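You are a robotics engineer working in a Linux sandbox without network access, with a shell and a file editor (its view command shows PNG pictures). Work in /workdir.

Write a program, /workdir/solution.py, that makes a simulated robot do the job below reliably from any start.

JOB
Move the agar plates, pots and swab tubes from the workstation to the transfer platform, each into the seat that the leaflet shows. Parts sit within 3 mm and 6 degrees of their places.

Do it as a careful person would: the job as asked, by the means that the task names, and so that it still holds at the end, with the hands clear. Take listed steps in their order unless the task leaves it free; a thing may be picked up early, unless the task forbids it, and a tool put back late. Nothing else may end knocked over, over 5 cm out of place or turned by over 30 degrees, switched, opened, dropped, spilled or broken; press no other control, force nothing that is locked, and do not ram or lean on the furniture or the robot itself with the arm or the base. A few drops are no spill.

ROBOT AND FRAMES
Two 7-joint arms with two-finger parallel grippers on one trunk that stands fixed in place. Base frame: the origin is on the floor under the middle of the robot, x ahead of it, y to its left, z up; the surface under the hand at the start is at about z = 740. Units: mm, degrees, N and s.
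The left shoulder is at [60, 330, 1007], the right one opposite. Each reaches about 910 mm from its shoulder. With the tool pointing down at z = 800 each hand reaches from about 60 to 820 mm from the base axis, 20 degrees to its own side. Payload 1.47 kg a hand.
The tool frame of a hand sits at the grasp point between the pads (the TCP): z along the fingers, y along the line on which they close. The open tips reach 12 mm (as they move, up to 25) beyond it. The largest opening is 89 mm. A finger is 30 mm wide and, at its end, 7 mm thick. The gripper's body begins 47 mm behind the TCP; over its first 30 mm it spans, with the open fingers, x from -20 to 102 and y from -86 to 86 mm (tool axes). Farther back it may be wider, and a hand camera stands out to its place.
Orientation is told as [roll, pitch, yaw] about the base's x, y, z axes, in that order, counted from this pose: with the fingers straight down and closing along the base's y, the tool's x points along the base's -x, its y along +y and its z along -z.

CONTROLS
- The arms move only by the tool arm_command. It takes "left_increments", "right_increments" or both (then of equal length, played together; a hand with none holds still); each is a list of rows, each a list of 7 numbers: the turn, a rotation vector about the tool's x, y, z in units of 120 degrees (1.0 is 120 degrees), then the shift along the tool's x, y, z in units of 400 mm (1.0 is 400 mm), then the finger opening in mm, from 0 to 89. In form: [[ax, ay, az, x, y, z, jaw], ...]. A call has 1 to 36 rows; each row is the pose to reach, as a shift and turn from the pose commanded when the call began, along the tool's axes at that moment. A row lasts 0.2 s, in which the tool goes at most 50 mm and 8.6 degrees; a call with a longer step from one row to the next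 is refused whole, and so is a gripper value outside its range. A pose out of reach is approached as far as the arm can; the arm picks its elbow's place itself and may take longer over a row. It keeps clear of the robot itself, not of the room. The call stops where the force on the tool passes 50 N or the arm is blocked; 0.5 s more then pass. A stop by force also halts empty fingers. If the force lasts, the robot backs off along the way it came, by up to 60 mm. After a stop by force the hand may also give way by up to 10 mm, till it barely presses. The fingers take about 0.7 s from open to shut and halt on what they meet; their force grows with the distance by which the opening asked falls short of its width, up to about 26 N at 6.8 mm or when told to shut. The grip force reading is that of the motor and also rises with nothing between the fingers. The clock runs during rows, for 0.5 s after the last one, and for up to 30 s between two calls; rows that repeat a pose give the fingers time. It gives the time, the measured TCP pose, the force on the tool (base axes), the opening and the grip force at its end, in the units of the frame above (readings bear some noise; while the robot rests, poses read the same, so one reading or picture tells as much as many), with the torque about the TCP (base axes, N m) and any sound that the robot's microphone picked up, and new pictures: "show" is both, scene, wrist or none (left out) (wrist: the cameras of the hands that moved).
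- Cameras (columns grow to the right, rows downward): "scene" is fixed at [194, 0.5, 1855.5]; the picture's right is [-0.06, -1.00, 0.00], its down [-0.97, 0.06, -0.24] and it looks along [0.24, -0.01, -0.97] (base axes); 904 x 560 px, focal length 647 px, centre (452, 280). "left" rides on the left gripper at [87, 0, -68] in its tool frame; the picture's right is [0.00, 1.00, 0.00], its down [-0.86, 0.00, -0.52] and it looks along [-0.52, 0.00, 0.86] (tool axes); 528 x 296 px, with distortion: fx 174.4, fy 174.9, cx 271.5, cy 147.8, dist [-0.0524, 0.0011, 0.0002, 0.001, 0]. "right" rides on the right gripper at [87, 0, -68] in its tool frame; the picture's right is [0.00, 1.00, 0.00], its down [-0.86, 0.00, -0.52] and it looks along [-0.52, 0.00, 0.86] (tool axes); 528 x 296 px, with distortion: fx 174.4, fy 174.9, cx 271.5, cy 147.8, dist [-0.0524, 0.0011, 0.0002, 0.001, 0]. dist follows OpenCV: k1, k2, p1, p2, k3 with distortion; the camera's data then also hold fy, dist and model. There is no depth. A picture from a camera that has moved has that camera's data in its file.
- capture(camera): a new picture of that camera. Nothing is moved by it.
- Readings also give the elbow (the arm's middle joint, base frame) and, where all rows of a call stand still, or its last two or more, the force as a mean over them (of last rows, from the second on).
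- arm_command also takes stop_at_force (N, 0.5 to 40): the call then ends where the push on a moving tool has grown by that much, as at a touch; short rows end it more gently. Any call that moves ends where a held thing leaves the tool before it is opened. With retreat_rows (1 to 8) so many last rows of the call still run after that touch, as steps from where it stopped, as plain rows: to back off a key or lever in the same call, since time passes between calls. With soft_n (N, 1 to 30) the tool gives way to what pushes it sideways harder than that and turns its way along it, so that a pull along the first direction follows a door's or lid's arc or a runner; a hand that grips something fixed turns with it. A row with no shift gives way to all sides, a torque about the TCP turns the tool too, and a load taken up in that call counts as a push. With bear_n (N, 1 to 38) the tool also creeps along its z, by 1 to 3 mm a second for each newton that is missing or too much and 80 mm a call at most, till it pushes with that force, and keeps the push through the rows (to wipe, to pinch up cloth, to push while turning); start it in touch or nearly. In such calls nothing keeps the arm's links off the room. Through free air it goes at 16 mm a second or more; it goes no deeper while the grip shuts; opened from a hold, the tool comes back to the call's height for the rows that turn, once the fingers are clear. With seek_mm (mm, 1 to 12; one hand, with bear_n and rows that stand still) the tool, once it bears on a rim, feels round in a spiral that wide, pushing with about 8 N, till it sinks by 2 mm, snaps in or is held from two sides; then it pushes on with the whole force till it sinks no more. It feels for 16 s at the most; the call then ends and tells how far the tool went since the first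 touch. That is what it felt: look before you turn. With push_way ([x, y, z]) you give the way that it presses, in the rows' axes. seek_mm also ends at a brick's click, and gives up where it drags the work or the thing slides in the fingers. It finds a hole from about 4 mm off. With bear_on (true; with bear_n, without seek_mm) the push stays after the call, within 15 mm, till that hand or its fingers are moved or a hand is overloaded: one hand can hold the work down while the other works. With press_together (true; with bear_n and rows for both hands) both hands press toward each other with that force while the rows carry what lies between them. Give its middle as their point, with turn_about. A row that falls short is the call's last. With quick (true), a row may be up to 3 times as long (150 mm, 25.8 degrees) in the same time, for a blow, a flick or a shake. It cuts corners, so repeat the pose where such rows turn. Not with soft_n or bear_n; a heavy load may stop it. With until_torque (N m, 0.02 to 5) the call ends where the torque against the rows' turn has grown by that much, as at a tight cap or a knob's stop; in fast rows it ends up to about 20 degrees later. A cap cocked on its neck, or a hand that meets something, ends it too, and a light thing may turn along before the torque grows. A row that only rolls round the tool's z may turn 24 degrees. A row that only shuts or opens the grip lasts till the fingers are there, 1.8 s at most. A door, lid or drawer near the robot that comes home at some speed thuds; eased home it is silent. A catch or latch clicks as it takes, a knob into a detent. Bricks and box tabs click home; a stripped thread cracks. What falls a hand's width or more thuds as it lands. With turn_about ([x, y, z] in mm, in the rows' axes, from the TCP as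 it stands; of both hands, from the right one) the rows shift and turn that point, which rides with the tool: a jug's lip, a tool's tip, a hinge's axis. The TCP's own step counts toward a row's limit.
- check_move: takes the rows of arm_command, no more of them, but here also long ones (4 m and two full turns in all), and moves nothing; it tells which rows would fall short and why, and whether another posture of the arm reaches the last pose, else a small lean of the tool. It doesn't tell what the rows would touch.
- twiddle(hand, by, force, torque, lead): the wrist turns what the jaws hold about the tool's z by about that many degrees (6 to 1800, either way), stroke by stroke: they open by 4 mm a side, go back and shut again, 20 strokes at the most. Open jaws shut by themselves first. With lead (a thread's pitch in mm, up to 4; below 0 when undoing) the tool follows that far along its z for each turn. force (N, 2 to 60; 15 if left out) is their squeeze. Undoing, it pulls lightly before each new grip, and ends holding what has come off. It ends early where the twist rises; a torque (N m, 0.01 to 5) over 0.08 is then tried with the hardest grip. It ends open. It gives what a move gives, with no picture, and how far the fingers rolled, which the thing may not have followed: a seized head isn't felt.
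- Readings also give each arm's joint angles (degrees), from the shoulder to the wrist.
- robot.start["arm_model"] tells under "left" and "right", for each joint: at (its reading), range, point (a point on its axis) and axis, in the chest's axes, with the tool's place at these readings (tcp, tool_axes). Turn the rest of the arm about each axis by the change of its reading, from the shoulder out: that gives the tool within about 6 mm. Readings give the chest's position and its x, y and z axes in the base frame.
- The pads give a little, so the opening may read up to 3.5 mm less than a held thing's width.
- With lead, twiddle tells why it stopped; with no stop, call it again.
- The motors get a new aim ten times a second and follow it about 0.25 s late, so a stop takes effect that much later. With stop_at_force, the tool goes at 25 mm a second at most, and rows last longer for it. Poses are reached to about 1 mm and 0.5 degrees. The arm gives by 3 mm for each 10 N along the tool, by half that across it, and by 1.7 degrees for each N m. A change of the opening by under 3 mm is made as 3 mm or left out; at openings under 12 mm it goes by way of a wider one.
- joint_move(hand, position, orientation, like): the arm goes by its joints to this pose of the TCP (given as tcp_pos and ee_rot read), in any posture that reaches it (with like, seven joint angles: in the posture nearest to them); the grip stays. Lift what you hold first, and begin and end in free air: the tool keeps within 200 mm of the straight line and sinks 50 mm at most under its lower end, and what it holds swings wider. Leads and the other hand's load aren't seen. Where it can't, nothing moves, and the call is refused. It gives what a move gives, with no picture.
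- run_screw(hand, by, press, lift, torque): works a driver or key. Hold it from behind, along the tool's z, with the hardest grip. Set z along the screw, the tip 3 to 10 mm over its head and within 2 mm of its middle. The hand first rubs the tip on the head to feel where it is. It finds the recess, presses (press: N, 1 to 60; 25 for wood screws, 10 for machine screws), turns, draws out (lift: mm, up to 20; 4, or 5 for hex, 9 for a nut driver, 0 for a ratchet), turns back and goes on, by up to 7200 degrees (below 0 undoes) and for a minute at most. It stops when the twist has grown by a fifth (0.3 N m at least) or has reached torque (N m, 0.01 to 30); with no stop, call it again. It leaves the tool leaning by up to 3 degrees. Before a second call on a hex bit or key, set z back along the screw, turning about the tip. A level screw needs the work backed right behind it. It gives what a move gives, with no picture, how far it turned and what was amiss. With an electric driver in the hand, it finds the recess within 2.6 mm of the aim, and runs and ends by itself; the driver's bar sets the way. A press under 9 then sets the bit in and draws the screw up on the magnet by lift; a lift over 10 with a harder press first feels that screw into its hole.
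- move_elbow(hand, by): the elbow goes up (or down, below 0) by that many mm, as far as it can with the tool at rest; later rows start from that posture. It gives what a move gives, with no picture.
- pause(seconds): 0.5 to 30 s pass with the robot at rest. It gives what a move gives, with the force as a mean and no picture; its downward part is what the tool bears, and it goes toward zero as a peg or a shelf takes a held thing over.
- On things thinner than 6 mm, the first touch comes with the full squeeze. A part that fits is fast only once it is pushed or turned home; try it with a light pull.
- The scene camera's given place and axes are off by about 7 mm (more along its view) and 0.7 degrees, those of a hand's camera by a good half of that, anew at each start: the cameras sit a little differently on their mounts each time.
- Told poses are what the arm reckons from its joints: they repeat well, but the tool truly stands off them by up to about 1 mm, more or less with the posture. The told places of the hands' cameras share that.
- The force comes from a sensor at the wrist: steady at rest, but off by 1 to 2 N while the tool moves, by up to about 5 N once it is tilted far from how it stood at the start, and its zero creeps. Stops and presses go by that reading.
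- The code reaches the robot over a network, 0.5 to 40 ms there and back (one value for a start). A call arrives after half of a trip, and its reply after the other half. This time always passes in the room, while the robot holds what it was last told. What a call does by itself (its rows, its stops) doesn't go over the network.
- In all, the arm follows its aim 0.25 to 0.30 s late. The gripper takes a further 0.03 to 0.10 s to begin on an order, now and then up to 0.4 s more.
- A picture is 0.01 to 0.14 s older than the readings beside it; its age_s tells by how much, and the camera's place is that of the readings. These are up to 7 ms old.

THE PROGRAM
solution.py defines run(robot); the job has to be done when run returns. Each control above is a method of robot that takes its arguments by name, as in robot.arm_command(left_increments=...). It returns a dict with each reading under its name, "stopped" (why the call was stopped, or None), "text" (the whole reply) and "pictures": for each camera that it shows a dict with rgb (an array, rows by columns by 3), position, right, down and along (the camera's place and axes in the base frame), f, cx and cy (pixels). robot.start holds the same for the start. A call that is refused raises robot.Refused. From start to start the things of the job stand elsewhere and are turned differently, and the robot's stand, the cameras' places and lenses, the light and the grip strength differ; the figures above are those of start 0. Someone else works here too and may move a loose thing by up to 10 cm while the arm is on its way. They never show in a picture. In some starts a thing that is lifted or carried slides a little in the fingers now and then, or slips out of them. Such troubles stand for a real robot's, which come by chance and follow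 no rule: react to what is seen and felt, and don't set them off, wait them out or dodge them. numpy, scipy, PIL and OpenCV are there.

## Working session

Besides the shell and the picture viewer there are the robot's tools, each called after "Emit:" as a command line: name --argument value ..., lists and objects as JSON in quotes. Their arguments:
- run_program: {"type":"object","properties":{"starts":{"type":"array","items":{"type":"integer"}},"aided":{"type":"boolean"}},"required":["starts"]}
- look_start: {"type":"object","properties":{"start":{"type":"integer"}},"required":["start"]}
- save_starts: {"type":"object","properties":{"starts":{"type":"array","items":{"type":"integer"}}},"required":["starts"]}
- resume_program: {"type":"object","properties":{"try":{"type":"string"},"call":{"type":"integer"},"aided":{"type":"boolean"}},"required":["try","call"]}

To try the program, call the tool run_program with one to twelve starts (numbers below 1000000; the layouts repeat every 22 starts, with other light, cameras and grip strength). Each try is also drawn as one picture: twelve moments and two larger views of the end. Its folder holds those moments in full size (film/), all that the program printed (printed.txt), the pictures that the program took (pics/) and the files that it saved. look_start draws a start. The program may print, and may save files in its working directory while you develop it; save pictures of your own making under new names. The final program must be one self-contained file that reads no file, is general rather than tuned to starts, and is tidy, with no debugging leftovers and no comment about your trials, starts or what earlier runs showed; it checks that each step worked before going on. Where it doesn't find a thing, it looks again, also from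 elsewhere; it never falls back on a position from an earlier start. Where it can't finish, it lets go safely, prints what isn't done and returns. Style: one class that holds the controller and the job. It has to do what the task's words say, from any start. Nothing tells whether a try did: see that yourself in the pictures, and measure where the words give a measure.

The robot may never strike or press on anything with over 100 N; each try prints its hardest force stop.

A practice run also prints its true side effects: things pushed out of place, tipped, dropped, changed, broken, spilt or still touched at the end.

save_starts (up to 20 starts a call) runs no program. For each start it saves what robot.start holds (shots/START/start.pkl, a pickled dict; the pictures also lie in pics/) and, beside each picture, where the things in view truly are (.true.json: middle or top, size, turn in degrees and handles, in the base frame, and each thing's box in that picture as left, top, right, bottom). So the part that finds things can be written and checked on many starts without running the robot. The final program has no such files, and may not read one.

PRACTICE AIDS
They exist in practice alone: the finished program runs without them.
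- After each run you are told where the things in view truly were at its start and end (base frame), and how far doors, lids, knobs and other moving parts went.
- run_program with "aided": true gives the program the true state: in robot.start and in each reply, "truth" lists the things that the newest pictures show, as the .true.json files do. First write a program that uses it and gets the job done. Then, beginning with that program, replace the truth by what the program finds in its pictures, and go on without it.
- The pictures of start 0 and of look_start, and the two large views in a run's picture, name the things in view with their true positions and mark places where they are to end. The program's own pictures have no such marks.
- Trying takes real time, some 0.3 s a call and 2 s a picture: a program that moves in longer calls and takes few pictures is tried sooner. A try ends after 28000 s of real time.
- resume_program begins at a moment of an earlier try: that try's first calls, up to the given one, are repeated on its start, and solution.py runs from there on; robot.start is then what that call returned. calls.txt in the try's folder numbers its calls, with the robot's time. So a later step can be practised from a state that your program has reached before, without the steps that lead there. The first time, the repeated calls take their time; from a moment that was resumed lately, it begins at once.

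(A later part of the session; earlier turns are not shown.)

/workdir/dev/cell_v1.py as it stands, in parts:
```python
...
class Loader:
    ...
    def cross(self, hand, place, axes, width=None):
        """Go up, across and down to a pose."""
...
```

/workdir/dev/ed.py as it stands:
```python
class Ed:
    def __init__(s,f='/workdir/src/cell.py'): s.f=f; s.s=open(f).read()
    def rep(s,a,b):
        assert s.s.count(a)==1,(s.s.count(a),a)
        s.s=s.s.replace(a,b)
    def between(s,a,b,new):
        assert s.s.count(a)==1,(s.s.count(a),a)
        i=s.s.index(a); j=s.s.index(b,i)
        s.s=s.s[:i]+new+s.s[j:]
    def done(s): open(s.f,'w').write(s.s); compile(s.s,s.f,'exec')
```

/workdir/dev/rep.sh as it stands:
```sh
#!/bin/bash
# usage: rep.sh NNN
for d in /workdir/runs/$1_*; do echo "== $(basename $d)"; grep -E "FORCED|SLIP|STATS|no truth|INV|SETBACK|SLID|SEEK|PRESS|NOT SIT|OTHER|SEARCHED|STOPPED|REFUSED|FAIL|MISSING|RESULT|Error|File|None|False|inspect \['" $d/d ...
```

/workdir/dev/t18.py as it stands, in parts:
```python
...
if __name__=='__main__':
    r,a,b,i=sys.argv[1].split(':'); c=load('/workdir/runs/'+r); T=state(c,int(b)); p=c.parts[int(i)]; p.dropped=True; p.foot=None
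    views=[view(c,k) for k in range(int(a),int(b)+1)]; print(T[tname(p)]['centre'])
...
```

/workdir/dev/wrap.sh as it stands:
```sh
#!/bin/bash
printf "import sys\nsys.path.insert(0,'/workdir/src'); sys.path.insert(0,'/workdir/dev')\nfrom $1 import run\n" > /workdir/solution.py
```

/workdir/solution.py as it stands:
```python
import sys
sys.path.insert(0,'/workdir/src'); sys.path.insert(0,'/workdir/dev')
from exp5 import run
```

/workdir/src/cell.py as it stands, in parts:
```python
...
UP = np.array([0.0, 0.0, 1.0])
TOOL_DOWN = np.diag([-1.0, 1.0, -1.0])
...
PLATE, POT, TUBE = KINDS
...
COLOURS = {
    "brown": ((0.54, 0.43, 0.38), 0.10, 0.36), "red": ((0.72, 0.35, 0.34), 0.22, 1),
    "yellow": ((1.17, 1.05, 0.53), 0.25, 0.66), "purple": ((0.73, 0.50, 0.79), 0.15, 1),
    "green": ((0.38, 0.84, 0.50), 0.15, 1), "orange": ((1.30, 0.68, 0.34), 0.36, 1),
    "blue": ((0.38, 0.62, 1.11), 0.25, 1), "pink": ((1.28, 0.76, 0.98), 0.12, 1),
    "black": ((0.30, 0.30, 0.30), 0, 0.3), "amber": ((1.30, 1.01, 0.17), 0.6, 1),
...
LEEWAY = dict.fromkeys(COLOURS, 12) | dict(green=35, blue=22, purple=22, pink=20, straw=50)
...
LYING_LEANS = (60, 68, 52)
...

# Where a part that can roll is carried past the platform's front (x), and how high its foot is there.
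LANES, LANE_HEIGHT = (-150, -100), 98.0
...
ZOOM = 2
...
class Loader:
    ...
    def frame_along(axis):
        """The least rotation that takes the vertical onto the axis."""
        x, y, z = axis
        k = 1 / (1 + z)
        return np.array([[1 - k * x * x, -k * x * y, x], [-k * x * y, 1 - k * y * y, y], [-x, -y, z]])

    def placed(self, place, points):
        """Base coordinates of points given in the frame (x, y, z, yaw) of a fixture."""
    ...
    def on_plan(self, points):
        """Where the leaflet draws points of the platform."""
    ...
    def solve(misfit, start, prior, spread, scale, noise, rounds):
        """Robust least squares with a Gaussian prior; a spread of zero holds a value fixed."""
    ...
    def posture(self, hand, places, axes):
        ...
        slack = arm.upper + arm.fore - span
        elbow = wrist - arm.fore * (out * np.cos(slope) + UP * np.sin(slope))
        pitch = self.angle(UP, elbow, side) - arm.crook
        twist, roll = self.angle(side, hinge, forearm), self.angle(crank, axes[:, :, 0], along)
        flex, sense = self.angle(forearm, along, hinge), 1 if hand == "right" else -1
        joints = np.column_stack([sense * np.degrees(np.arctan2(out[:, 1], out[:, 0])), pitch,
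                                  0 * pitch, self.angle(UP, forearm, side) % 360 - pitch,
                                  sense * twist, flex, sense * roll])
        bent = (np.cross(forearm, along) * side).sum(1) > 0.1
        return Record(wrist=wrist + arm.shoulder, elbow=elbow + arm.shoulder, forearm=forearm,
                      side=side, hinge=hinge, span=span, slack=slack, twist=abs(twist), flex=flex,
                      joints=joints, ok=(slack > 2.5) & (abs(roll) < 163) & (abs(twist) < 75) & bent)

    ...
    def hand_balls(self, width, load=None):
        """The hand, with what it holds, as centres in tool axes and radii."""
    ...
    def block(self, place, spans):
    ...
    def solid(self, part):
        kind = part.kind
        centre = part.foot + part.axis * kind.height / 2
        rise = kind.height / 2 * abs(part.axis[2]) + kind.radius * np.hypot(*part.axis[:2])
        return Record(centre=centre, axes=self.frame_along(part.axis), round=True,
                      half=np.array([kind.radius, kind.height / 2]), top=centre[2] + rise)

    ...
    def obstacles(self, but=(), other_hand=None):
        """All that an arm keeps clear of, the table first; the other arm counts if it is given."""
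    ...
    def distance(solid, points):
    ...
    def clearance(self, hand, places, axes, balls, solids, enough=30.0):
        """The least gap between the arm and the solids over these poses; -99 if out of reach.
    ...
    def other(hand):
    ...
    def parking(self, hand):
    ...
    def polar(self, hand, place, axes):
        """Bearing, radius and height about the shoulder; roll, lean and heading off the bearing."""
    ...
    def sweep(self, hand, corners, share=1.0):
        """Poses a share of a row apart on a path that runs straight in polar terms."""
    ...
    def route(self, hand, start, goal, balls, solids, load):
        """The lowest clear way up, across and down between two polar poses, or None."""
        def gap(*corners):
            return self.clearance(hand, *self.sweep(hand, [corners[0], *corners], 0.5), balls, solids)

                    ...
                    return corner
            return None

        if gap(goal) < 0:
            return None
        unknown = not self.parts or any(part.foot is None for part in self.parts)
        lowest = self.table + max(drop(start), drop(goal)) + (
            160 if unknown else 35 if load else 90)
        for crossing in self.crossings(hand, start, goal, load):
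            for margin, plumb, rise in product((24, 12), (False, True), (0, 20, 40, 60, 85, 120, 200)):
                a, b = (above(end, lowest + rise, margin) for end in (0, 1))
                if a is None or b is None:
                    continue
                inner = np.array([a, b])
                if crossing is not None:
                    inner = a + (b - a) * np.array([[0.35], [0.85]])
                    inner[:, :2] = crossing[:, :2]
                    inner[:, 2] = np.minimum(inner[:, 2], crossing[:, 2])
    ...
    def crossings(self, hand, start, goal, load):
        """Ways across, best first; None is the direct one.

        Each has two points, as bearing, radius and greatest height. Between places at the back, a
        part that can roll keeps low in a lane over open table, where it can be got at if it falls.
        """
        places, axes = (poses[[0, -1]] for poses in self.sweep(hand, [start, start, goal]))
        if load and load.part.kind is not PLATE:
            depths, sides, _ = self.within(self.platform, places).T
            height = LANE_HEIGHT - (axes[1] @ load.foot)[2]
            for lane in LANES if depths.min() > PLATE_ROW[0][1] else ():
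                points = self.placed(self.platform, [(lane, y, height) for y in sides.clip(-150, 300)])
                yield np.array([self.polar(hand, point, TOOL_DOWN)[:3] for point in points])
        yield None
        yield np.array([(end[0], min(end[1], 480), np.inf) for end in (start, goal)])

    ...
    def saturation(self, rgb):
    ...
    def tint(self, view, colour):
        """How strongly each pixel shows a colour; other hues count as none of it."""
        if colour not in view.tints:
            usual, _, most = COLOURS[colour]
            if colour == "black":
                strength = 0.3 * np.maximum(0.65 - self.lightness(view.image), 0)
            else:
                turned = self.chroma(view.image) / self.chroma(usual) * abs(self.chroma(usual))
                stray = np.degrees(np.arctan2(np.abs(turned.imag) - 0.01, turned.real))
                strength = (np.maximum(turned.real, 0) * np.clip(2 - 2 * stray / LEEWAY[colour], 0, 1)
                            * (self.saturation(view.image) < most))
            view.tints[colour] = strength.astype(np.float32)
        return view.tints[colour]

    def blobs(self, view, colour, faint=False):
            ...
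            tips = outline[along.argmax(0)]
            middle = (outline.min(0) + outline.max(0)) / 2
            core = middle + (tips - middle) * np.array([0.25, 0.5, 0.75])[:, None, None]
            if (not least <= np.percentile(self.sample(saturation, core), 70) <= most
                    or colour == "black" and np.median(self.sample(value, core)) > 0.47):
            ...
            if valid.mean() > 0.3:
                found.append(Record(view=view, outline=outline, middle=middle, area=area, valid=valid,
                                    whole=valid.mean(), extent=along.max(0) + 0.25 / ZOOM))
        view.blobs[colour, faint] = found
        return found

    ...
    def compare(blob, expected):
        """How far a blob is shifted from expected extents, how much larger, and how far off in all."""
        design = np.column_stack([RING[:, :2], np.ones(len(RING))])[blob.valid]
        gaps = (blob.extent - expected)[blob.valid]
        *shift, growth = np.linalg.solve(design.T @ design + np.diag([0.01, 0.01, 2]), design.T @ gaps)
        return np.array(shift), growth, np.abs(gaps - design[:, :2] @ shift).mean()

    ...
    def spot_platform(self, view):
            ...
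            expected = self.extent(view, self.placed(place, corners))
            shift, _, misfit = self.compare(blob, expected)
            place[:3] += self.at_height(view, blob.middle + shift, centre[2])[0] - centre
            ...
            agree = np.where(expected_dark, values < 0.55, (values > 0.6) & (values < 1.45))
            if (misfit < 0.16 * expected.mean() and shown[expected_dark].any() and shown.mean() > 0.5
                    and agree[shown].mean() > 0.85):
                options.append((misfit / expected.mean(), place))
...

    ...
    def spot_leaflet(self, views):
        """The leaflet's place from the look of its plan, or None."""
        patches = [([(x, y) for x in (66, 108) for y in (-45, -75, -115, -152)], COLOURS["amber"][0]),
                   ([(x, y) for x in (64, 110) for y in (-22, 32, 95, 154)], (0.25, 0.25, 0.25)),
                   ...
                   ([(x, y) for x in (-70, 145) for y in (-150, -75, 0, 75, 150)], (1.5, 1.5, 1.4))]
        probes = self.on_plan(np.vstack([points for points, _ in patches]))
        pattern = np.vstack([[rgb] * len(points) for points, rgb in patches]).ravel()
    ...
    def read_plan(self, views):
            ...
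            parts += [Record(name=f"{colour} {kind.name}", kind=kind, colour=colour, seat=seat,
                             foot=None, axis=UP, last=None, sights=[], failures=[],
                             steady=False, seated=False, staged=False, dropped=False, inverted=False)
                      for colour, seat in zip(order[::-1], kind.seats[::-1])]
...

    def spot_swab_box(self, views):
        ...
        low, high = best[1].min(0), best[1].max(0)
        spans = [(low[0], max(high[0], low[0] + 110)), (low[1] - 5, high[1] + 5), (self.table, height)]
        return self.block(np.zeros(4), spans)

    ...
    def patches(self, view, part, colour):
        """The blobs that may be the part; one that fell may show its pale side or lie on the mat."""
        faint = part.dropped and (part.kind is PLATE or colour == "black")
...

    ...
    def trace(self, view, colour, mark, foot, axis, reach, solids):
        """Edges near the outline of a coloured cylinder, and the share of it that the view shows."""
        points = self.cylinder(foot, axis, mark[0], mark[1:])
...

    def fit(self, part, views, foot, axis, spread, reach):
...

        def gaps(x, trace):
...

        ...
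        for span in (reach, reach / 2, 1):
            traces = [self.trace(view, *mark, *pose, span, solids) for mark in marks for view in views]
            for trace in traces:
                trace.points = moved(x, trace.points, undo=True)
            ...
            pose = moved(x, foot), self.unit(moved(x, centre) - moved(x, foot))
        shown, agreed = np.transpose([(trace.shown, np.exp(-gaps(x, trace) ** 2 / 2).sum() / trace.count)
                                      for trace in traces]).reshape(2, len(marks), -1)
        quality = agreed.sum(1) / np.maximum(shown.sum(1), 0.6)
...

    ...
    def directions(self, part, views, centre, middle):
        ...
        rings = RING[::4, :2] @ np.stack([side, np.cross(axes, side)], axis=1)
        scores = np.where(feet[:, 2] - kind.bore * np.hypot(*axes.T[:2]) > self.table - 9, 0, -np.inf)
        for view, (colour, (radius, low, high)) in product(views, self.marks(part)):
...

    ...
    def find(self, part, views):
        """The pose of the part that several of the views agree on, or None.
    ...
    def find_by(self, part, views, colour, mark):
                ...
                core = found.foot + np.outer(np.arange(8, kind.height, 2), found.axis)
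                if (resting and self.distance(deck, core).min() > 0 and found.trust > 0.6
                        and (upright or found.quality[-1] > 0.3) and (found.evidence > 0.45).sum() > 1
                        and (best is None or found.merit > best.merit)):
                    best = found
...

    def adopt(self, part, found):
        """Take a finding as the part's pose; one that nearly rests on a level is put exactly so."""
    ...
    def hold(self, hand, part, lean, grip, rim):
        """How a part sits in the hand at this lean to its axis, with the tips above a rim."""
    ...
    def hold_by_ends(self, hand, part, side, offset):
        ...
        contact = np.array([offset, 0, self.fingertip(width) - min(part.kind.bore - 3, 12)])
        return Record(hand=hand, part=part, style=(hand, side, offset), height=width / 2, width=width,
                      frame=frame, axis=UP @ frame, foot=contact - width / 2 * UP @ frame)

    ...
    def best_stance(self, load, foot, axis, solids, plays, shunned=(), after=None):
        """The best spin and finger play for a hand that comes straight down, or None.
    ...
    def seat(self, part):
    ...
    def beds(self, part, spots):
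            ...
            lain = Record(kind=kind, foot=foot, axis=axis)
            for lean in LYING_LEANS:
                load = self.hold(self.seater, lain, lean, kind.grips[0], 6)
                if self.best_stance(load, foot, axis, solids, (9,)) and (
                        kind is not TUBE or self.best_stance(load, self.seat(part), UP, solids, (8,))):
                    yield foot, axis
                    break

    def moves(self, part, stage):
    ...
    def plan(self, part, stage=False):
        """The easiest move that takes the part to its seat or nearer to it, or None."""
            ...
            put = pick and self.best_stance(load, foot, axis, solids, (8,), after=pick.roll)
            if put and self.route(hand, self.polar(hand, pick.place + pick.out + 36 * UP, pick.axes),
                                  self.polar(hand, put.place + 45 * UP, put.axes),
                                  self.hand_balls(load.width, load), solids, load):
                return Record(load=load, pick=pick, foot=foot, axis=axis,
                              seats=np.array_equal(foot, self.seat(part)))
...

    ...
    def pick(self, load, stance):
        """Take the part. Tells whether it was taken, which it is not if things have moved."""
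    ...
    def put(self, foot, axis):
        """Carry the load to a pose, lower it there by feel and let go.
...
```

```bash
cd /workdir/dev; cat > /tmp/e.py <<'EOF'
from ed import Ed
e=Ed()
e.rep("# Where a part that can roll is carried past the platform's front (x), and how high its foot is there.",
      "# Where (x) a part that can roll is carried past the platform's front, and how high its foot is.")
e.rep('''        return np.array([[1 - k * x * x, -k * x * y, x], [-k * x * y, 1 - k * y * y, y], [-x, -y, z]])''',
'''        return np.array([[1 - k * x * x, -k * x * y, x],
                         [-k * x * y, 1 - k * y * y, y],
                         [-x, -y, z]])''')
e.rep('''        bent = (np.cross(forearm, along) * side).sum(1) > 0.1
''','''        bent = (np.cross(forearm, along) * side).sum(1) > 0.1
        ok = (slack > 2.5) & (abs(roll) < 163) & (abs(twist) < 75) & bent
''')
e.rep("joints=joints, ok=(slack > 2.5) & (abs(roll) < 163) & (abs(twist) < 75) & bent)","joints=joints, ok=ok)")
e.rep('''            return self.clearance(hand, *self.sweep(hand, [corners[0], *corners], 0.5), balls, solids)''',
'''            poses = self.sweep(hand, [corners[0], *corners], 0.5)
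            return self.clearance(hand, *poses, balls, solids)''')
e.rep('''        for crossing in self.crossings(hand, start, goal, load):
            for margin, plumb, rise in product((24, 12), (False, True), (0, 20, 40, 60, 85, 120, 200)):''',
'''        rises = (0, 20, 40, 60, 85, 120, 200)
        for crossing in self.crossings(hand, start, goal, load):
            for margin, plumb, rise in product((24, 12), (False, True), rises):''')
e.rep('''                points = self.placed(self.platform, [(lane, y, height) for y in sides.clip(-150, 300)])
                yield np.array([self.polar(hand, point, TOOL_DOWN)[:3] for point in points])''',
'''                points = [self.placed(self.platform, (lane, y, height))
                          for y in sides.clip(-150, 300)]
                yield np.array([self.polar(hand, point, TOOL_DOWN)[:3] for point in points])''')
e.rep('''                strength = (np.maximum(turned.real, 0) * np.clip(2 - 2 * stray / LEEWAY[colour], 0, 1)
                            * (self.saturation(view.image) < most))''',
'''                match = np.clip(2 - 2 * stray / LEEWAY[colour], 0, 1)
                strength = np.maximum(turned.real, 0) * match * (self.saturation(view.image) < most)''')
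e.rep('''                found.append(Record(view=view, outline=outline, middle=middle, area=area, valid=valid,
                                    whole=valid.mean(), extent=along.max(0) + 0.25 / ZOOM))''',
'''                found.append(Record(view=view, outline=outline, middle=middle, area=area,
                                    extent=along.max(0) + 0.25 / ZOOM, valid=valid,
                                    whole=valid.mean()))''')
e.rep('''        """How far a blob is shifted from expected extents, how much larger, and how far off in all."""''',
'''        """How far a blob is shifted from expected extents, and how far off them it is besides."""''')
e.rep('''        *shift, growth = np.linalg.solve(design.T @ design + np.diag([0.01, 0.01, 2]), design.T @ gaps)
        return np.array(shift), growth, np.abs(gaps - design[:, :2] @ shift).mean()''',
'''        shift = np.linalg.solve(design.T @ design + np.diag([0.01, 0.01, 2]), design.T @ gaps)[:2]
        return shift, np.abs(gaps - design[:, :2] @ shift).mean()''')
e.rep("shift, _, misfit = self.compare(blob, expected)","shift, misfit = self.compare(blob, expected)")
e.rep('''            if (misfit < 0.16 * expected.mean() and shown[expected_dark].any() and shown.mean() > 0.5
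                    and agree[shown].mean() > 0.85):''','''            if (misfit < 0.16 * expected.mean() and shown[expected_dark].any()
                    and shown.mean() > 0.5 and agree[shown].mean() > 0.85):''')
e.between('''        patches = [([(x, y) for x in (66, 108)''','''        probes = self.on_plan(np.vstack''','''        patches = [(list(product((66, 108), (-45, -75, -115, -152))), COLOURS["amber"][0]),
                   (list(product((64, 110), (-22, 32, 95, 154))), (0.25, 0.25, 0.25)),
                   (list(product((-30, 30), (-152, -78, 0, 78, 152))), (0.9, 0.9, 0.9)),
                   (list(product((-70, 145), (-150, -75, 0, 75, 150))), (1.5, 1.5, 1.4))]
''')
e.rep('''                             foot=None, axis=UP, last=None, sights=[], failures=[],
                             steady=False, seated=False, staged=False, dropped=False, inverted=False)''',
'''                             foot=None, axis=UP, last=None, sights=[], failures=[], steady=False,
                             seated=False, staged=False, dropped=False, inverted=False)''')
e.rep('''        spans = [(low[0], max(high[0], low[0] + 110)), (low[1] - 5, high[1] + 5), (self.table, height)]
        return self.block(np.zeros(4), spans)''','''        return self.block(np.zeros(4), [(low[0], max(high[0], low[0] + 110)),
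                                        (low[1] - 5, high[1] + 5), (self.table, height)])''')
e.rep('''"""The blobs that may be the part; one that fell may show its pale side or lie on the mat."""''',
      '''"""The blobs that may be the part; one that fell may show a pale side or lie on the mat."""''')
e.rep('''"""Edges near the outline of a coloured cylinder, and the share of it that the view shows."""''',
      '''"""Edges near the outline of a coloured cylinder, and the share of it that is in view."""''')
e.rep('''            traces = [self.trace(view, *mark, *pose, span, solids) for mark in marks for view in views]''',
'''            traces = [self.trace(view, *mark, *pose, span, solids)
                      for mark, view in product(marks, views)]''')
e.rep('''        shown, agreed = np.transpose([(trace.shown, np.exp(-gaps(x, trace) ** 2 / 2).sum() / trace.count)
                                      for trace in traces]).reshape(2, len(marks), -1)''',
'''        shares = [(trace.shown, np.exp(-gaps(x, trace) ** 2 / 2).sum() / trace.count)
                  for trace in traces]
        shown, agreed = np.transpose(shares).reshape(2, len(marks), -1)''')
e.rep('''        scores = np.where(feet[:, 2] - kind.bore * np.hypot(*axes.T[:2]) > self.table - 9, 0, -np.inf)''',
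'''        lowest = feet[:, 2] - kind.bore * np.hypot(*axes.T[:2])
        scores = np.where(lowest > self.table - 9, 0, -np.inf)''')
e.rep('''                if (resting and self.distance(deck, core).min() > 0 and found.trust > 0.6
                        and (upright or found.quality[-1] > 0.3) and (found.evidence > 0.45).sum() > 1
                        and (best is None or found.merit > best.merit)):''',
'''                seen = (found.trust > 0.6 and (found.evidence > 0.45).sum() > 1
                        and (upright or found.quality[-1] > 0.3))
                if (seen and resting and self.distance(deck, core).min() > 0
                        and (best is None or found.merit > best.merit)):''')
e.rep('''        return Record(hand=hand, part=part, style=(hand, side, offset), height=width / 2, width=width,
                      frame=frame, axis=UP @ frame, foot=contact - width / 2 * UP @ frame)''',
'''        axis = UP @ frame
        return Record(hand=hand, part=part, style=(hand, side, offset), height=width / 2,
                      width=width, frame=frame, axis=axis, foot=contact - width / 2 * axis)''')
e.rep('''            for lean in LYING_LEANS:
                load = self.hold(self.seater, lain, lean, kind.grips[0], 6)
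                if self.best_stance(load, foot, axis, solids, (9,)) and (
                        kind is not TUBE or self.best_stance(load, self.seat(part), UP, solids, (8,))):
                    yield foot, axis
                    break
''','''            for lean in LYING_LEANS:
                load = self.hold(self.seater, lain, lean, kind.grips[0], 6)
                if self.best_stance(load, foot, axis, solids, (9,)) and (
                        kind is not TUBE or self.best_stance(load, seat, UP, solids, (8,))):
                    yield foot, axis
                    break
''')
e.rep('''        kind = part.kind
        solids = self.obstacles([part.name], self.parking(self.other(self.seater)))''','''        kind, seat = part.kind, self.seat(part)
        solids = self.obstacles([part.name], self.parking(self.other(self.seater)))''')
e.rep('''            if put and self.route(hand, self.polar(hand, pick.place + pick.out + 36 * UP, pick.axes),
                                  self.polar(hand, put.place + 45 * UP, put.axes),
                                  self.hand_balls(load.width, load), solids, load):
''','''            if not put:
                continue
            ends = (self.polar(hand, pick.place + pick.out + 36 * UP, pick.axes),
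                    self.polar(hand, put.place + 45 * UP, put.axes))
            if self.route(hand, *ends, self.hand_balls(load.width, load), solids, load):
''')
e.done()
EOF
PYTHONPATH=. python /tmp/e.py; awk 'length>100{print FNR": "length": "$0}' ../src/cell.py; python -m pyflakes ../src/cell.py 2>&1 | head; cat /tmp/ev1.txt | tail -n +18
```

```text
python3.13: No module named pyflakes
021_start70 3 31s 
021_start71 3 36s 
```

```bash
cd /workdir; dev/wrap.sh devrun; cat solution.py
```

```text
import sys
sys.path.insert(0,'/workdir/src'); sys.path.insert(0,'/workdir/dev')
from devrun import run
```

Emit:
run_program --starts '[92,93,94,95,96,97,98,99,100,101,102,103]' --aided true

```text
start 92: the simulator could not run this start; take another

start 93: the program ran to its end; ended at 685 s after 389 calls; force stops 0; side effects: none; picture: runs/027_start93/film.png
truly, at the start (base frame, mm): brown agar plate middle [511.0, 3.0, 754.0], turned -61.0 degrees; red agar plate middle [543.0, 192.0, 754.0], turned 170.0 degrees; yellow agar plate middle [532.0, 314.0, 748.0], turned 64.0 degrees; purple agar plate middle [644.0, 146.0, 754.0], turned -25.0 degrees; green-capped pot middle [648.0, 308.0, 775.0], turned 133.0 degrees; orange-capped pot middle [864.0, 134.0, 775.0], turned 18.0 degrees; blue-capped pot middle [675.0, 58.0, 781.0], turned 174.0 degrees; pink-capped swab tube middle [729.0, 5.0, 788.0], turned -90.0 degrees; black-capped swab tube middle [729.0, 95.0, 788.0], turned -90.0 degrees; green-capped swab tube middle [729.0, 50.0, 788.0], turned -90.0 degrees
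truly, at the end (base frame, mm): brown agar plate middle [557.0, -118.0, 800.0], turned -71.0 degrees; red agar plate middle [557.0, -196.0, 800.0], turned 141.0 degrees; yellow agar plate middle [558.0, -273.0, 800.0], turned -7.0 degrees; purple agar plate middle [558.0, -351.0, 800.0], turned -75.0 degrees; green-capped pot middle [644.0, -108.0, 827.0], turned 24.0 degrees; orange-capped pot middle [645.0, -171.0, 827.0], turned 31.0 degrees; blue-capped pot middle [645.0, -234.0, 827.0], turned 154.0 degrees; pink-capped swab tube middle [644.0, -289.0, 834.0], turned -110.0 degrees; black-capped swab tube middle [644.0, -329.0, 834.0], turned -120.0 degrees; green-capped swab tube middle [644.0, -369.0, 834.0], turned -111.0 degrees
Done: all parts are in their seats.

start 94: the program ran to its end; ended at 819 s after 437 calls; force stops 0; side effects: none; picture: runs/027_start94/film.png
truly, at the start (base frame, mm): brown agar plate middle [684.0, -24.0, 754.0], turned -174.0 degrees; red agar plate middle [410.0, 12.0, 748.0], turned 86.0 degrees; yellow agar plate middle [603.0, 116.0, 748.0], turned 62.0 degrees; purple agar plate middle [750.0, 103.0, 748.0], turned 171.0 degrees; green-capped pot middle [923.0, -182.0, 775.0], turned -100.0 degrees; orange-capped pot middle [876.0, -85.0, 775.0], turned -24.0 degrees; blue-capped pot middle [641.0, -118.0, 781.0], turned 50.0 degrees; pink-capped swab tube middle [729.0, -195.0, 788.0], turned -90.0 degrees; black-capped swab tube middle [729.0, -105.0, 788.0], turned -90.0 degrees; green-capped swab tube middle [729.0, -150.0, 788.0], turned -90.0 degrees
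truly, at the end (base frame, mm): brown agar plate middle [556.0, -318.0, 800.0], turned 166.0 degrees; red agar plate middle [556.0, -396.0, 800.0], turned 36.0 degrees; yellow agar plate middle [557.0, -474.0, 800.0], turned 8.0 degrees; purple agar plate middle [557.0, -551.0, 800.0], turned -41.0 degrees; green-capped pot middle [644.0, -310.0, 827.0], turned -169.0 degrees; orange-capped pot middle [644.0, -371.0, 827.0], turned 35.0 degrees; blue-capped pot middle [644.0, -434.0, 827.0], turned 18.0 degrees; pink-capped swab tube middle [644.0, -490.0, 834.0], turned -110.0 degrees; black-capped swab tube middle [645.0, -529.0, 834.0], turned -120.0 degrees; green-capped swab tube middle [644.0, -569.0, 834.0], turned -129.0 degrees
Done: all parts are in their seats.

start 95: the simulator could not run this start; take another

start 96: the simulator could not run this start; take another

start 97: the program ran to its end; ended at 859 s after 431 calls; force stops 0; side effects: none; picture: runs/027_start97/film.png
truly, at the start (base frame, mm): brown agar plate middle [650.0, 153.0, 754.0], turned 101.0 degrees; red agar plate middle [727.0, 274.0, 754.0], turned 145.0 degrees; yellow agar plate middle [471.0, 282.0, 753.0], turned -65.0 degrees; purple agar plate middle [856.0, 128.0, 748.0], turned -1.0 degrees; green-capped pot middle [556.0, 192.0, 781.0], turned 74.0 degrees; orange-capped pot middle [707.0, -29.0, 775.0], turned 41.0 degrees; blue-capped pot middle [818.0, 203.0, 775.0], turned 84.0 degrees; pink-capped swab tube middle [729.0, 55.0, 788.0], turned -90.0 degrees; black-capped swab tube middle [729.0, 145.0, 788.0], turned -90.0 degrees; green-capped swab tube middle [729.0, 100.0, 788.0], turned -90.0 degrees
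truly, at the end (base frame, mm): brown agar plate middle [558.0, -68.0, 800.0], turned 101.0 degrees; red agar plate middle [557.0, -145.0, 800.0], turned 85.0 degrees; yellow agar plate middle [558.0, -225.0, 800.0], turned -127.0 degrees; purple agar plate middle [558.0, -302.0, 800.0], turned -116.0 degrees; green-capped pot middle [644.0, -58.0, 827.0], turned 75.0 degrees; orange-capped pot middle [644.0, -121.0, 827.0], turned 71.0 degrees; blue-capped pot middle [644.0, -184.0, 827.0], turned 15.0 degrees; pink-capped swab tube middle [644.0, -240.0, 834.0], turned -108.0 degrees; black-capped swab tube middle [645.0, -280.0, 834.0], turned -143.0 degrees; green-capped swab tube middle [644.0, -320.0, 834.0], turned -110.0 degrees
Done: all parts are in their seats.

start 98: the simulator could not run this start; take another

start 99: the simulator could not run this start; take another

start 100: the program ran to its end; ended at 731 s after 416 calls; force stops 0; side effects: none; picture: runs/027_start100/film.png
truly, at the start (base frame, mm): brown agar plate middle [342.0, -72.0, 748.0], turned -39.0 degrees; red agar plate middle [585.0, 20.0, 754.0], turned -6.0 degrees; yellow agar plate middle [596.0, 253.0, 752.0], turned -88.0 degrees; purple agar plate middle [461.0, 114.0, 752.0], turned 99.0 degrees; green-capped pot middle [900.0, 128.0, 775.0], turned -65.0 degrees; orange-capped pot middle [671.0, 81.0, 781.0], turned 164.0 degrees; blue-capped pot middle [745.0, 259.0, 775.0], turned -169.0 degrees; pink-capped swab tube middle [729.0, 5.0, 788.0], turned -90.0 degrees; black-capped swab tube middle [729.0, 95.0, 788.0], turned -90.0 degrees; green-capped swab tube middle [729.0, 50.0, 788.0], turned -90.0 degrees
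truly, at the end (base frame, mm): brown agar plate middle [556.0, -118.0, 800.0], turned -59.0 degrees; red agar plate middle [557.0, -196.0, 800.0], turned -26.0 degrees; yellow agar plate middle [556.0, -274.0, 800.0], turned -174.0 degrees; purple agar plate middle [557.0, -351.0, 800.0], turned 46.0 degrees; green-capped pot middle [644.0, -108.0, 827.0], turned -85.0 degrees; orange-capped pot middle [644.0, -171.0, 827.0], turned -175.0 degrees; blue-capped pot middle [643.0, -235.0, 827.0], turned 110.0 degrees; pink-capped swab tube middle [644.0, -289.0, 834.0], turned -120.0 degrees; black-capped swab tube middle [644.0, -330.0, 834.0], turned -114.0 degrees; green-capped swab tube middle [644.0, -370.0, 834.0], turned -120.0 degrees
Done: all parts are in their seats.

start 101: the program ran to its end; ended at 997 s after 624 calls; force stops 0; side effects: none; picture: runs/027_start101/film.png
truly, at the start (base frame, mm): brown agar plate middle [331.0, 244.0, 748.0], turned 46.0 degrees; red agar plate middle [602.0, 107.0, 754.0], turned -99.0 degrees; yellow agar plate middle [382.0, -29.0, 748.0], turned -169.0 degrees; purple agar plate middle [881.0, 173.0, 748.0], turned 39.0 degrees; green-capped pot middle [593.0, 373.0, 775.0], turned 10.0 degrees; orange-capped pot middle [833.0, 66.0, 775.0], turned -171.0 degrees; blue-capped pot middle [581.0, 257.0, 781.0], turned 36.0 degrees; pink-capped swab tube middle [729.0, 55.0, 788.0], turned -90.0 degrees; black-capped swab tube middle [729.0, 145.0, 788.0], turned -90.0 degrees; green-capped swab tube middle [729.0, 100.0, 788.0], turned -90.0 degrees
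truly, at the end (base frame, mm): brown agar plate middle [557.0, -67.0, 800.0], turned -4.0 degrees; red agar plate middle [557.0, -146.0, 800.0], turned -89.0 degrees; yellow agar plate middle [557.0, -223.0, 800.0], turned 161.0 degrees; purple agar plate middle [557.0, -301.0, 800.0], turned -96.0 degrees; green-capped pot middle [643.0, -58.0, 827.0], turned -73.0 degrees; orange-capped pot middle [643.0, -122.0, 827.0], turned 128.0 degrees; blue-capped pot middle [644.0, -184.0, 827.0], turned 6.0 degrees; pink-capped swab tube middle [644.0, -239.0, 834.0], turned -110.0 degrees; black-capped swab tube middle [644.0, -279.0, 834.0], turned -40.0 degrees; green-capped swab tube middle [644.0, -320.0, 834.0], turned -103.0 degrees
Done: all parts are in their seats.

start 102: the program ran to its end; ended at 763 s after 465 calls; force stops 0; side effects: none; picture: runs/027_start102/film.png
truly, at the start (base frame, mm): brown agar plate middle [550.0, 141.0, 754.0], turned 11.0 degrees; red agar plate middle [736.0, 49.0, 751.0], turned 161.0 degrees; yellow agar plate middle [757.0, 303.0, 754.0], turned -89.0 degrees; purple agar plate middle [393.0, 253.0, 748.0], turned 128.0 degrees; green-capped pot middle [625.0, 232.0, 781.0], turned -137.0 degrees; orange-capped pot middle [828.0, 191.0, 775.0], turned 31.0 degrees; blue-capped pot middle [517.0, 386.0, 775.0], turned 118.0 degrees; pink-capped swab tube middle [729.0, 105.0, 788.0], turned -90.0 degrees; black-capped swab tube middle [729.0, 195.0, 788.0], turned -90.0 degrees; green-capped swab tube middle [729.0, 150.0, 788.0], turned -90.0 degrees; leaflet middle [883.0, -110.0, 873.0], turned -90.0 degrees
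truly, at the end (base frame, mm): brown agar plate middle [556.0, -19.0, 800.0], turned 1.0 degrees; red agar plate middle [556.0, -96.0, 800.0], turned 109.0 degrees; yellow agar plate middle [556.0, -174.0, 800.0], turned -168.0 degrees; purple agar plate middle [557.0, -251.0, 800.0], turned 78.0 degrees; green-capped pot middle [644.0, -8.0, 827.0], turned -126.0 degrees; orange-capped pot middle [643.0, -72.0, 827.0], turned -58.0 degrees; blue-capped pot middle [644.0, -134.0, 827.0], turned 98.0 degrees; pink-capped swab tube middle [645.0, -190.0, 834.0], turned -110.0 degrees; black-capped swab tube middle [645.0, -230.0, 834.0], turned -140.0 degrees; green-capped swab tube middle [644.0, -269.0, 834.0], turned -130.0 degrees
Done: all parts are in their seats.

start 103: the simulator could not run this start; take another
```

```bash
cd /workdir; ls -d runs/027*; ls runs/027_start92 2>/dev/null; ps aux | grep ev1 | head -3; free -m; df -h /workdir /tmp | tail -2; dev/rep.sh 027 170 14; tail -n +20 /tmp/ev1.txt
```

```text
runs/027_start100
runs/027_start101
runs/027_start102
runs/027_start103
runs/027_start92
runs/027_start93
runs/027_start94
runs/027_start95
runs/027_start96
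runs/027_start97
runs/027_start98
runs/027_start99
dev.txt
pics
printed.txt
solution.py
agent    21531  0.0  0.0   4320  2672 ?        S    04:37   0:00 grep ev1
               total        used        free      shared  buff/cache   available
Mem:            3984         394        3388          13         438        3590
Swap:              0           0           0
/dev/vda        252G  8.4G   73G  11% /
/dev/vda        252G  8.4G   73G  11% /
== 027_start100
[151 223s]    over rel(tool) [ 1.2 -0.3 -2.8] tilt 2 SLID
[175 267s]    SEEK
[381 649s]    SEEK
[416 731s] RESULT pur[0, 0, 0]t0 yel[0, -1, 0]t0 red[1, -1, 0]t0 bro[0, -1, 0]t0 blu[0, -1, 0]t0 ora[1, 0, 0]t0 gre[1, 0, 0]t0 gre[0, -1, 0]t0 bla[1, -1, 0]t0 pin[1, 0, 0
[416 731s] STATS swivel 22 elbow -173 jm 40
== 027_start101
[122 153s] SLIP purple agar plate from [878. 174. 770.] at [878. 174. 806.] t 1.5 None
[122 153s] SETBACK the purple agar plate slipped out of the fingers
[123 153s] STOPPED arm_command stopped in row 1 (left hand): the held thing left the tool; the commanded pose is now the measured one
[123 154s] REACH FAIL left [-11. 728. 943.   0.  15. 180.] [-11. 833. 808.  -0.  35. 181.] [14. 69. -7. 50. 10. 27. -4.] the left hand was held up
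[166 222s]   SEARCHED 25 purple agar plate: err [ 0.5 -0.4 -0.3] tilt 0/0 steady n3 [879.0, 169.0, 748.0]
[220 314s]    PRESS
[327 503s]    over rel(tool) [-1.8 -0.5  1.9] tilt 1 SLID
[372 582s] STOPPED arm_command stopped in row 8 (left hand): the held thing left the tool; the commanded pose is now the measured one
[372 584s] SLIP green pot from [593. 373. 816.] at [535.  64. 911.] t 6.2 stopped in row 8
[372 584s] SETBACK the green pot slipped out of the fingers
[373 584s] STOPPED arm_command stopped in row 1 (left hand): the held thing left the tool; the commanded pose is now the measured one
[373 585s] REACH FAIL left [-29. 490. 943.   0.  15. 180.] [-29. 545. 912.   0.  -0.  65.] [  20.   17.   10.  104.   -4.   59. -112.] the left hand was held up
[423 668s]   SEARCHED 58 green pot: err [ 1.7 -3.5 -4.5] tilt 95/92 ASKEW n2 [526.0, 5.0, 762.0]
[438 697s] STOPPED arm_command stopped in row 4 (right hand): the held thing left the tool; the commanded pose is now the measured one
== 027_start102
[248 393s]    over rel(tool) [1.5 2.2 0.4] tilt 0 SLID
[362 585s]    over rel(tool) [ 0.2  3.  -0.4] tilt 1 SLID
[423 688s]    SEEK
[447 732s]    SEEK
[465 763s] RESULT pur[0, 1, 1]t0 yel[0, 0, 1]t0 red[0, 0, 1]t0 bro[0, -1, 1]t0 blu[1, 0, 0]t0 ora[0, -1, 0]t0 gre[1, 0, 0]t0 gre[0, 0, 0]t0 bla[1, -1, 0]t0 pin[2, -1, 0]t
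[465 763s] STATS swivel 27 elbow -268 jm 49
== 027_start103
== 027_start92
== 027_start93
[131 203s]    PRESS
[157 251s]    PRESS
[191 308s]    over rel(tool) [ 2.7  0.2 -0.3] tilt 1 SLID
[244 404s]    over rel(tool) [-9.2 -0.4 15.7] tilt 1 SLID
[307 505s]    SEEK
[335 568s]    SEEK
[355 624s]    SEEK
[389 685s] RESULT pur[1, -1, 0]t0 yel[1, -1, 0]t0 red[0, -2, 0]t0 bro[0, -2, 0]t0 blu[1, -1, 0]t0 ora[1, -1, 0]t0 gre[0, -1, 0]t0 gre[0, -1, 0]t0 bla[0, -1, 0]t0 pin[0, -
[389 685s] STATS swivel 21 elbow -182 jm 31
== 027_start94
[167 336s] STOPPED arm_command stopped in row 5 (right hand): the held thing left the tool; the commanded pose is now the measured one
[167 338s] SLIP purple agar plate from [ 350. -120.  768.] at [ 558. -466.  864.] t 7.5 stopped in row 5
[167 338s] SETBACK the purple agar plate slipped out of the fingers
[205 396s]   SEARCHED 31 purple agar plate: err [-0.4 -0.2 -1.7] tilt 0/0 steady n5 [559.0, -353.0, 805.0]
[281 547s]    PRESS
[317 608s]    SEEK
[350 665s]    over rel(tool) [2.2 0.1 1.8] tilt 0 SLID
[437 819s] RESULT pur[0, 0, 1]t0 yel[0, -1, 1]t0 red[0, -1, 1]t0 bro[0, -1, 1]t0 blu[1, 0, 0]t0 ora[1, 0, 0]t0 gre[1, -2, 0]t0 gre[0, 0, 0]t0 bla[1, 0, 0]t0 pin[0, -1, 0]
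[437 819s] STATS swivel 47 elbow -31 jm 45
== 027_start95
== 027_start96
== 027_start97
[109 178s] PLAN purple agar plate [857. 129. 740.] None
[177 333s]    SEEK
[226 440s]    SEEK
[287 568s]    PRESS
[388 752s]    SEEK
[413 813s]    SEEK
[431 859s] RESULT pur[0, 0, 0]t0 yel[1, -1, 0]t0 red[0, 1, 0]t0 bro[1, 0, 0]t0 blu[0, 1, 0]t0 ora[0, 1, 0]t0 gre[0, 1, 0]t0 gre[-1, 0, 0]t0 bla[0, 0, 0]t0 pin[0, 0, 0]t0
[431 859s] STATS swivel 24 elbow -195 jm 37
== 027_start98
== 027_start99
021_start72 3 41s 
021_start73 3 36s 
021_start74 3 101s 
```

```bash
cd /workdir; for s in 92 95 96 98 99 103; do echo == $s; ls -la --time-style=full-iso runs/027_start$s | tail -n +4 | cut -c24-; ls runs/027_start$s/pics | wc -l; tail -2 runs/027_start$s/dev.txt | cut -c1-200; cat runs/027_start$s/printed.txt; done; ls -la --time-style=full-iso runs/027_start*/log.pkl | cut -c24-; dmesg 2>/dev/null | tail -5
```

```text
== 92
ent 4096 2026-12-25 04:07:26.991009059 +0000 .link
ent 2013 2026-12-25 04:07:25.731009059 +0000 dev.txt
ent 4096 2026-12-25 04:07:26.969339620 +0000 pics
ent    0 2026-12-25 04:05:31.527009059 +0000 printed.txt
ent  103 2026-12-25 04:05:30.850243722 +0000 solution.py
44
[96 117s cpu8]    straighten left [  2.  24.  15.  92.   4.  48. -33.] [ 13.  24.   1.  92.  12.  49. -38.] t 1.0 [ 0. -0.  0.] 
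[101 123s cpu8]    straighten left [ 17.   8.  16. 108.   2.  64. -81.] [ 26.   8.   6. 108.   4.  64. -82.] t 1.0 [0. 0. 0.] 
== 95
ent 4096 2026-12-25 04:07:10.451009059 +0000 .link
ent 2403 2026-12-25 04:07:06.939009059 +0000 dev.txt
ent 4096 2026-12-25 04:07:10.399009059 +0000 pics
ent    0 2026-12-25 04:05:14.967009059 +0000 printed.txt
ent  103 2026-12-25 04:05:14.142842129 +0000 solution.py
44
[102 127s cpu8]    straighten left [ -2.  22.  16. 100.  -2.  37. -12.] [ 11.  21.   1. 100.   7.  37. -18.] t 1.1 [ 0. -0.  1.] 
[105 132s cpu8]    straighten left [ 10.  30.  14.  79.   3.  66. -60.] [ 20.  30.  -0.  79.  11.  66. -64.] t 1.1 [-0. -0.  0.] 
== 96
ent 4096 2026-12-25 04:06:55.587009059 +0000 .link
ent 2388 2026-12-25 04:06:54.243009059 +0000 dev.txt
ent 4096 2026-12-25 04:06:55.582106782 +0000 pics
ent    0 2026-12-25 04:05:00.899009059 +0000 printed.txt
ent  103 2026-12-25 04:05:00.368134449 +0000 solution.py
44
[107 143s cpu9]    straighten left [  0.  25.  17.  92.   3.  48. -32.] [ 13.  24.   1.  92.  12.  49. -38.] t 1.0 [ 0.  0. -0.] 
[112 149s cpu9]    straighten left [ 17.   8.  16. 107.   2.  64. -80.] [ 31.   8.   1. 107.   4.  64. -82.] t 1.0 [ 0.  0. -0.] 
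== 98
ent 4096 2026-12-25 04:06:48.735009059 +0000 .link
ent 2401 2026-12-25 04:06:47.487009059 +0000 dev.txt
ent 4096 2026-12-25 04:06:48.723210834 +0000 pics
ent    0 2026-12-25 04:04:59.486517148 +0000 printed.txt
ent  103 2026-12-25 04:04:58.815721435 +0000 solution.py
44
[103 130s cpu9]    straighten left [  2.  24.  15.  92.   4.  48. -33.] [ 13.  24.   1.  92.  12.  49. -37.] t 1.1 [-0. -1. -0.] 
[108 135s cpu9]    straighten left [ 17.   8.  16. 108.   2.  64. -80.] [ 31.   8.   1. 108.   5.  64. -82.] t 1.1 [-0.  0. -0.] 
== 99
ent 4096 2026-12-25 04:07:07.455009059 +0000 .link
ent 2265 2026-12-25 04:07:06.099009059 +0000 dev.txt
ent 4096 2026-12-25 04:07:07.432339919 +0000 pics
ent    0 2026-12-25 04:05:17.255009059 +0000 printed.txt
ent  103 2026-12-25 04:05:16.544003043 +0000 solution.py
44
[102 126s cpu8]    straighten left [  0.  24.  16.  93.   3.  48. -33.] [ 13.  24.   1.  93.  12.  48. -38.] t 1.0 [-0.  1.  0.] 
[107 131s cpu9]    straighten left [ 17.   8.  16. 108.   3.  64. -81.] [ 26.   8.   6. 108.   4.  64. -82.] t 1.1 [0. 0. 0.] 
== 103
ent 4096 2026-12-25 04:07:04.427009059 +0000 .link
ent 2655 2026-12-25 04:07:03.331009059 +0000 dev.txt
ent 4096 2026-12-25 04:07:04.390361208 +0000 pics
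ent    0 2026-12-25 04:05:14.318358164 +0000 printed.txt
ent  103 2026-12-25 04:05:13.553847316 +0000 solution.py
44
[105 132s cpu8]    straighten left [  4.  24.  13.  94.   6.  47. -34.] [ 12.  23.   3.  93.  11.  48. -38.] t 1.0 [ 0.  0. -1.] 
[110 137s cpu8]    straighten left [ 16.   8.  17. 108.   2.  63. -80.] [ 30.   7.   2. 108.   4.  64. -82.] t 1.1 [ 0.  0. -0.] 
t 32682205 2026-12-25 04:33:12.247009059 +0000 runs/027_start100/log.pkl
t 42598204 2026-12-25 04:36:26.779009059 +0000 runs/027_start101/log.pkl
t 31739188 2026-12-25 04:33:51.835009059 +0000 runs/027_start102/log.pkl
t 30326071 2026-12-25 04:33:17.671009059 +0000 runs/027_start93/log.pkl
t 32684336 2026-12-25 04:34:03.751009059 +0000 runs/027_start94/log.pkl
t 34572362 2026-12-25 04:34:39.587009059 +0000 runs/027_start97/log.pkl
```

```bash
cd /workdir/dev; cat > t34.py <<'EOF'
import resource,tracemalloc
from off import *
def rss(): return resource.getrusage(resource.RUSAGE_SELF).ru_maxrss//1024
print('import',rss())
c=load('/workdir/runs/'+sys.argv[1]); print('load',rss())
tracemalloc.start()
views=[view(c,i) for i in range(19)]; print('views',rss(),[x>>20 for x in tracemalloc.get_traced_memory()])
for p in c.parts[::-1]:
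    tracemalloc.reset_peak(); f=c.find(p,views); print(p.name,rss(),[x>>20 for x in tracemalloc.get_traced_memory()])
    if f: c.adopt(p,f)
c.overview=views; c.state=c.L['start']
for p in c.parts[:5]:
    tracemalloc.reset_peak(); c.plan(p); print('plan',p.name,rss(),[x>>20 for x in tracemalloc.get_traced_memory()])
EOF
python t34.py 027_start93
```

```text
import 78
load 109
views 161 [45, 48]
pink swab tube 185 [59, 68]
black swab tube 196 [67, 75]
green swab tube 213 [82, 91]
green pot 216 [85, 94]
orange pot 232 [98, 106]
blue pot 245 [110, 119]
brown agar plate 260 [122, 131]
red agar plate 271 [133, 143]
yellow agar plate 282 [145, 154]
purple agar plate 294 [156, 166]
plan purple agar plate 294 [156, 160]
plan yellow agar plate 294 [156, 161]
plan red agar plate 294 [156, 159]
plan brown agar plate 294 [156, 157]
plan blue pot 294 [156, 163]
```

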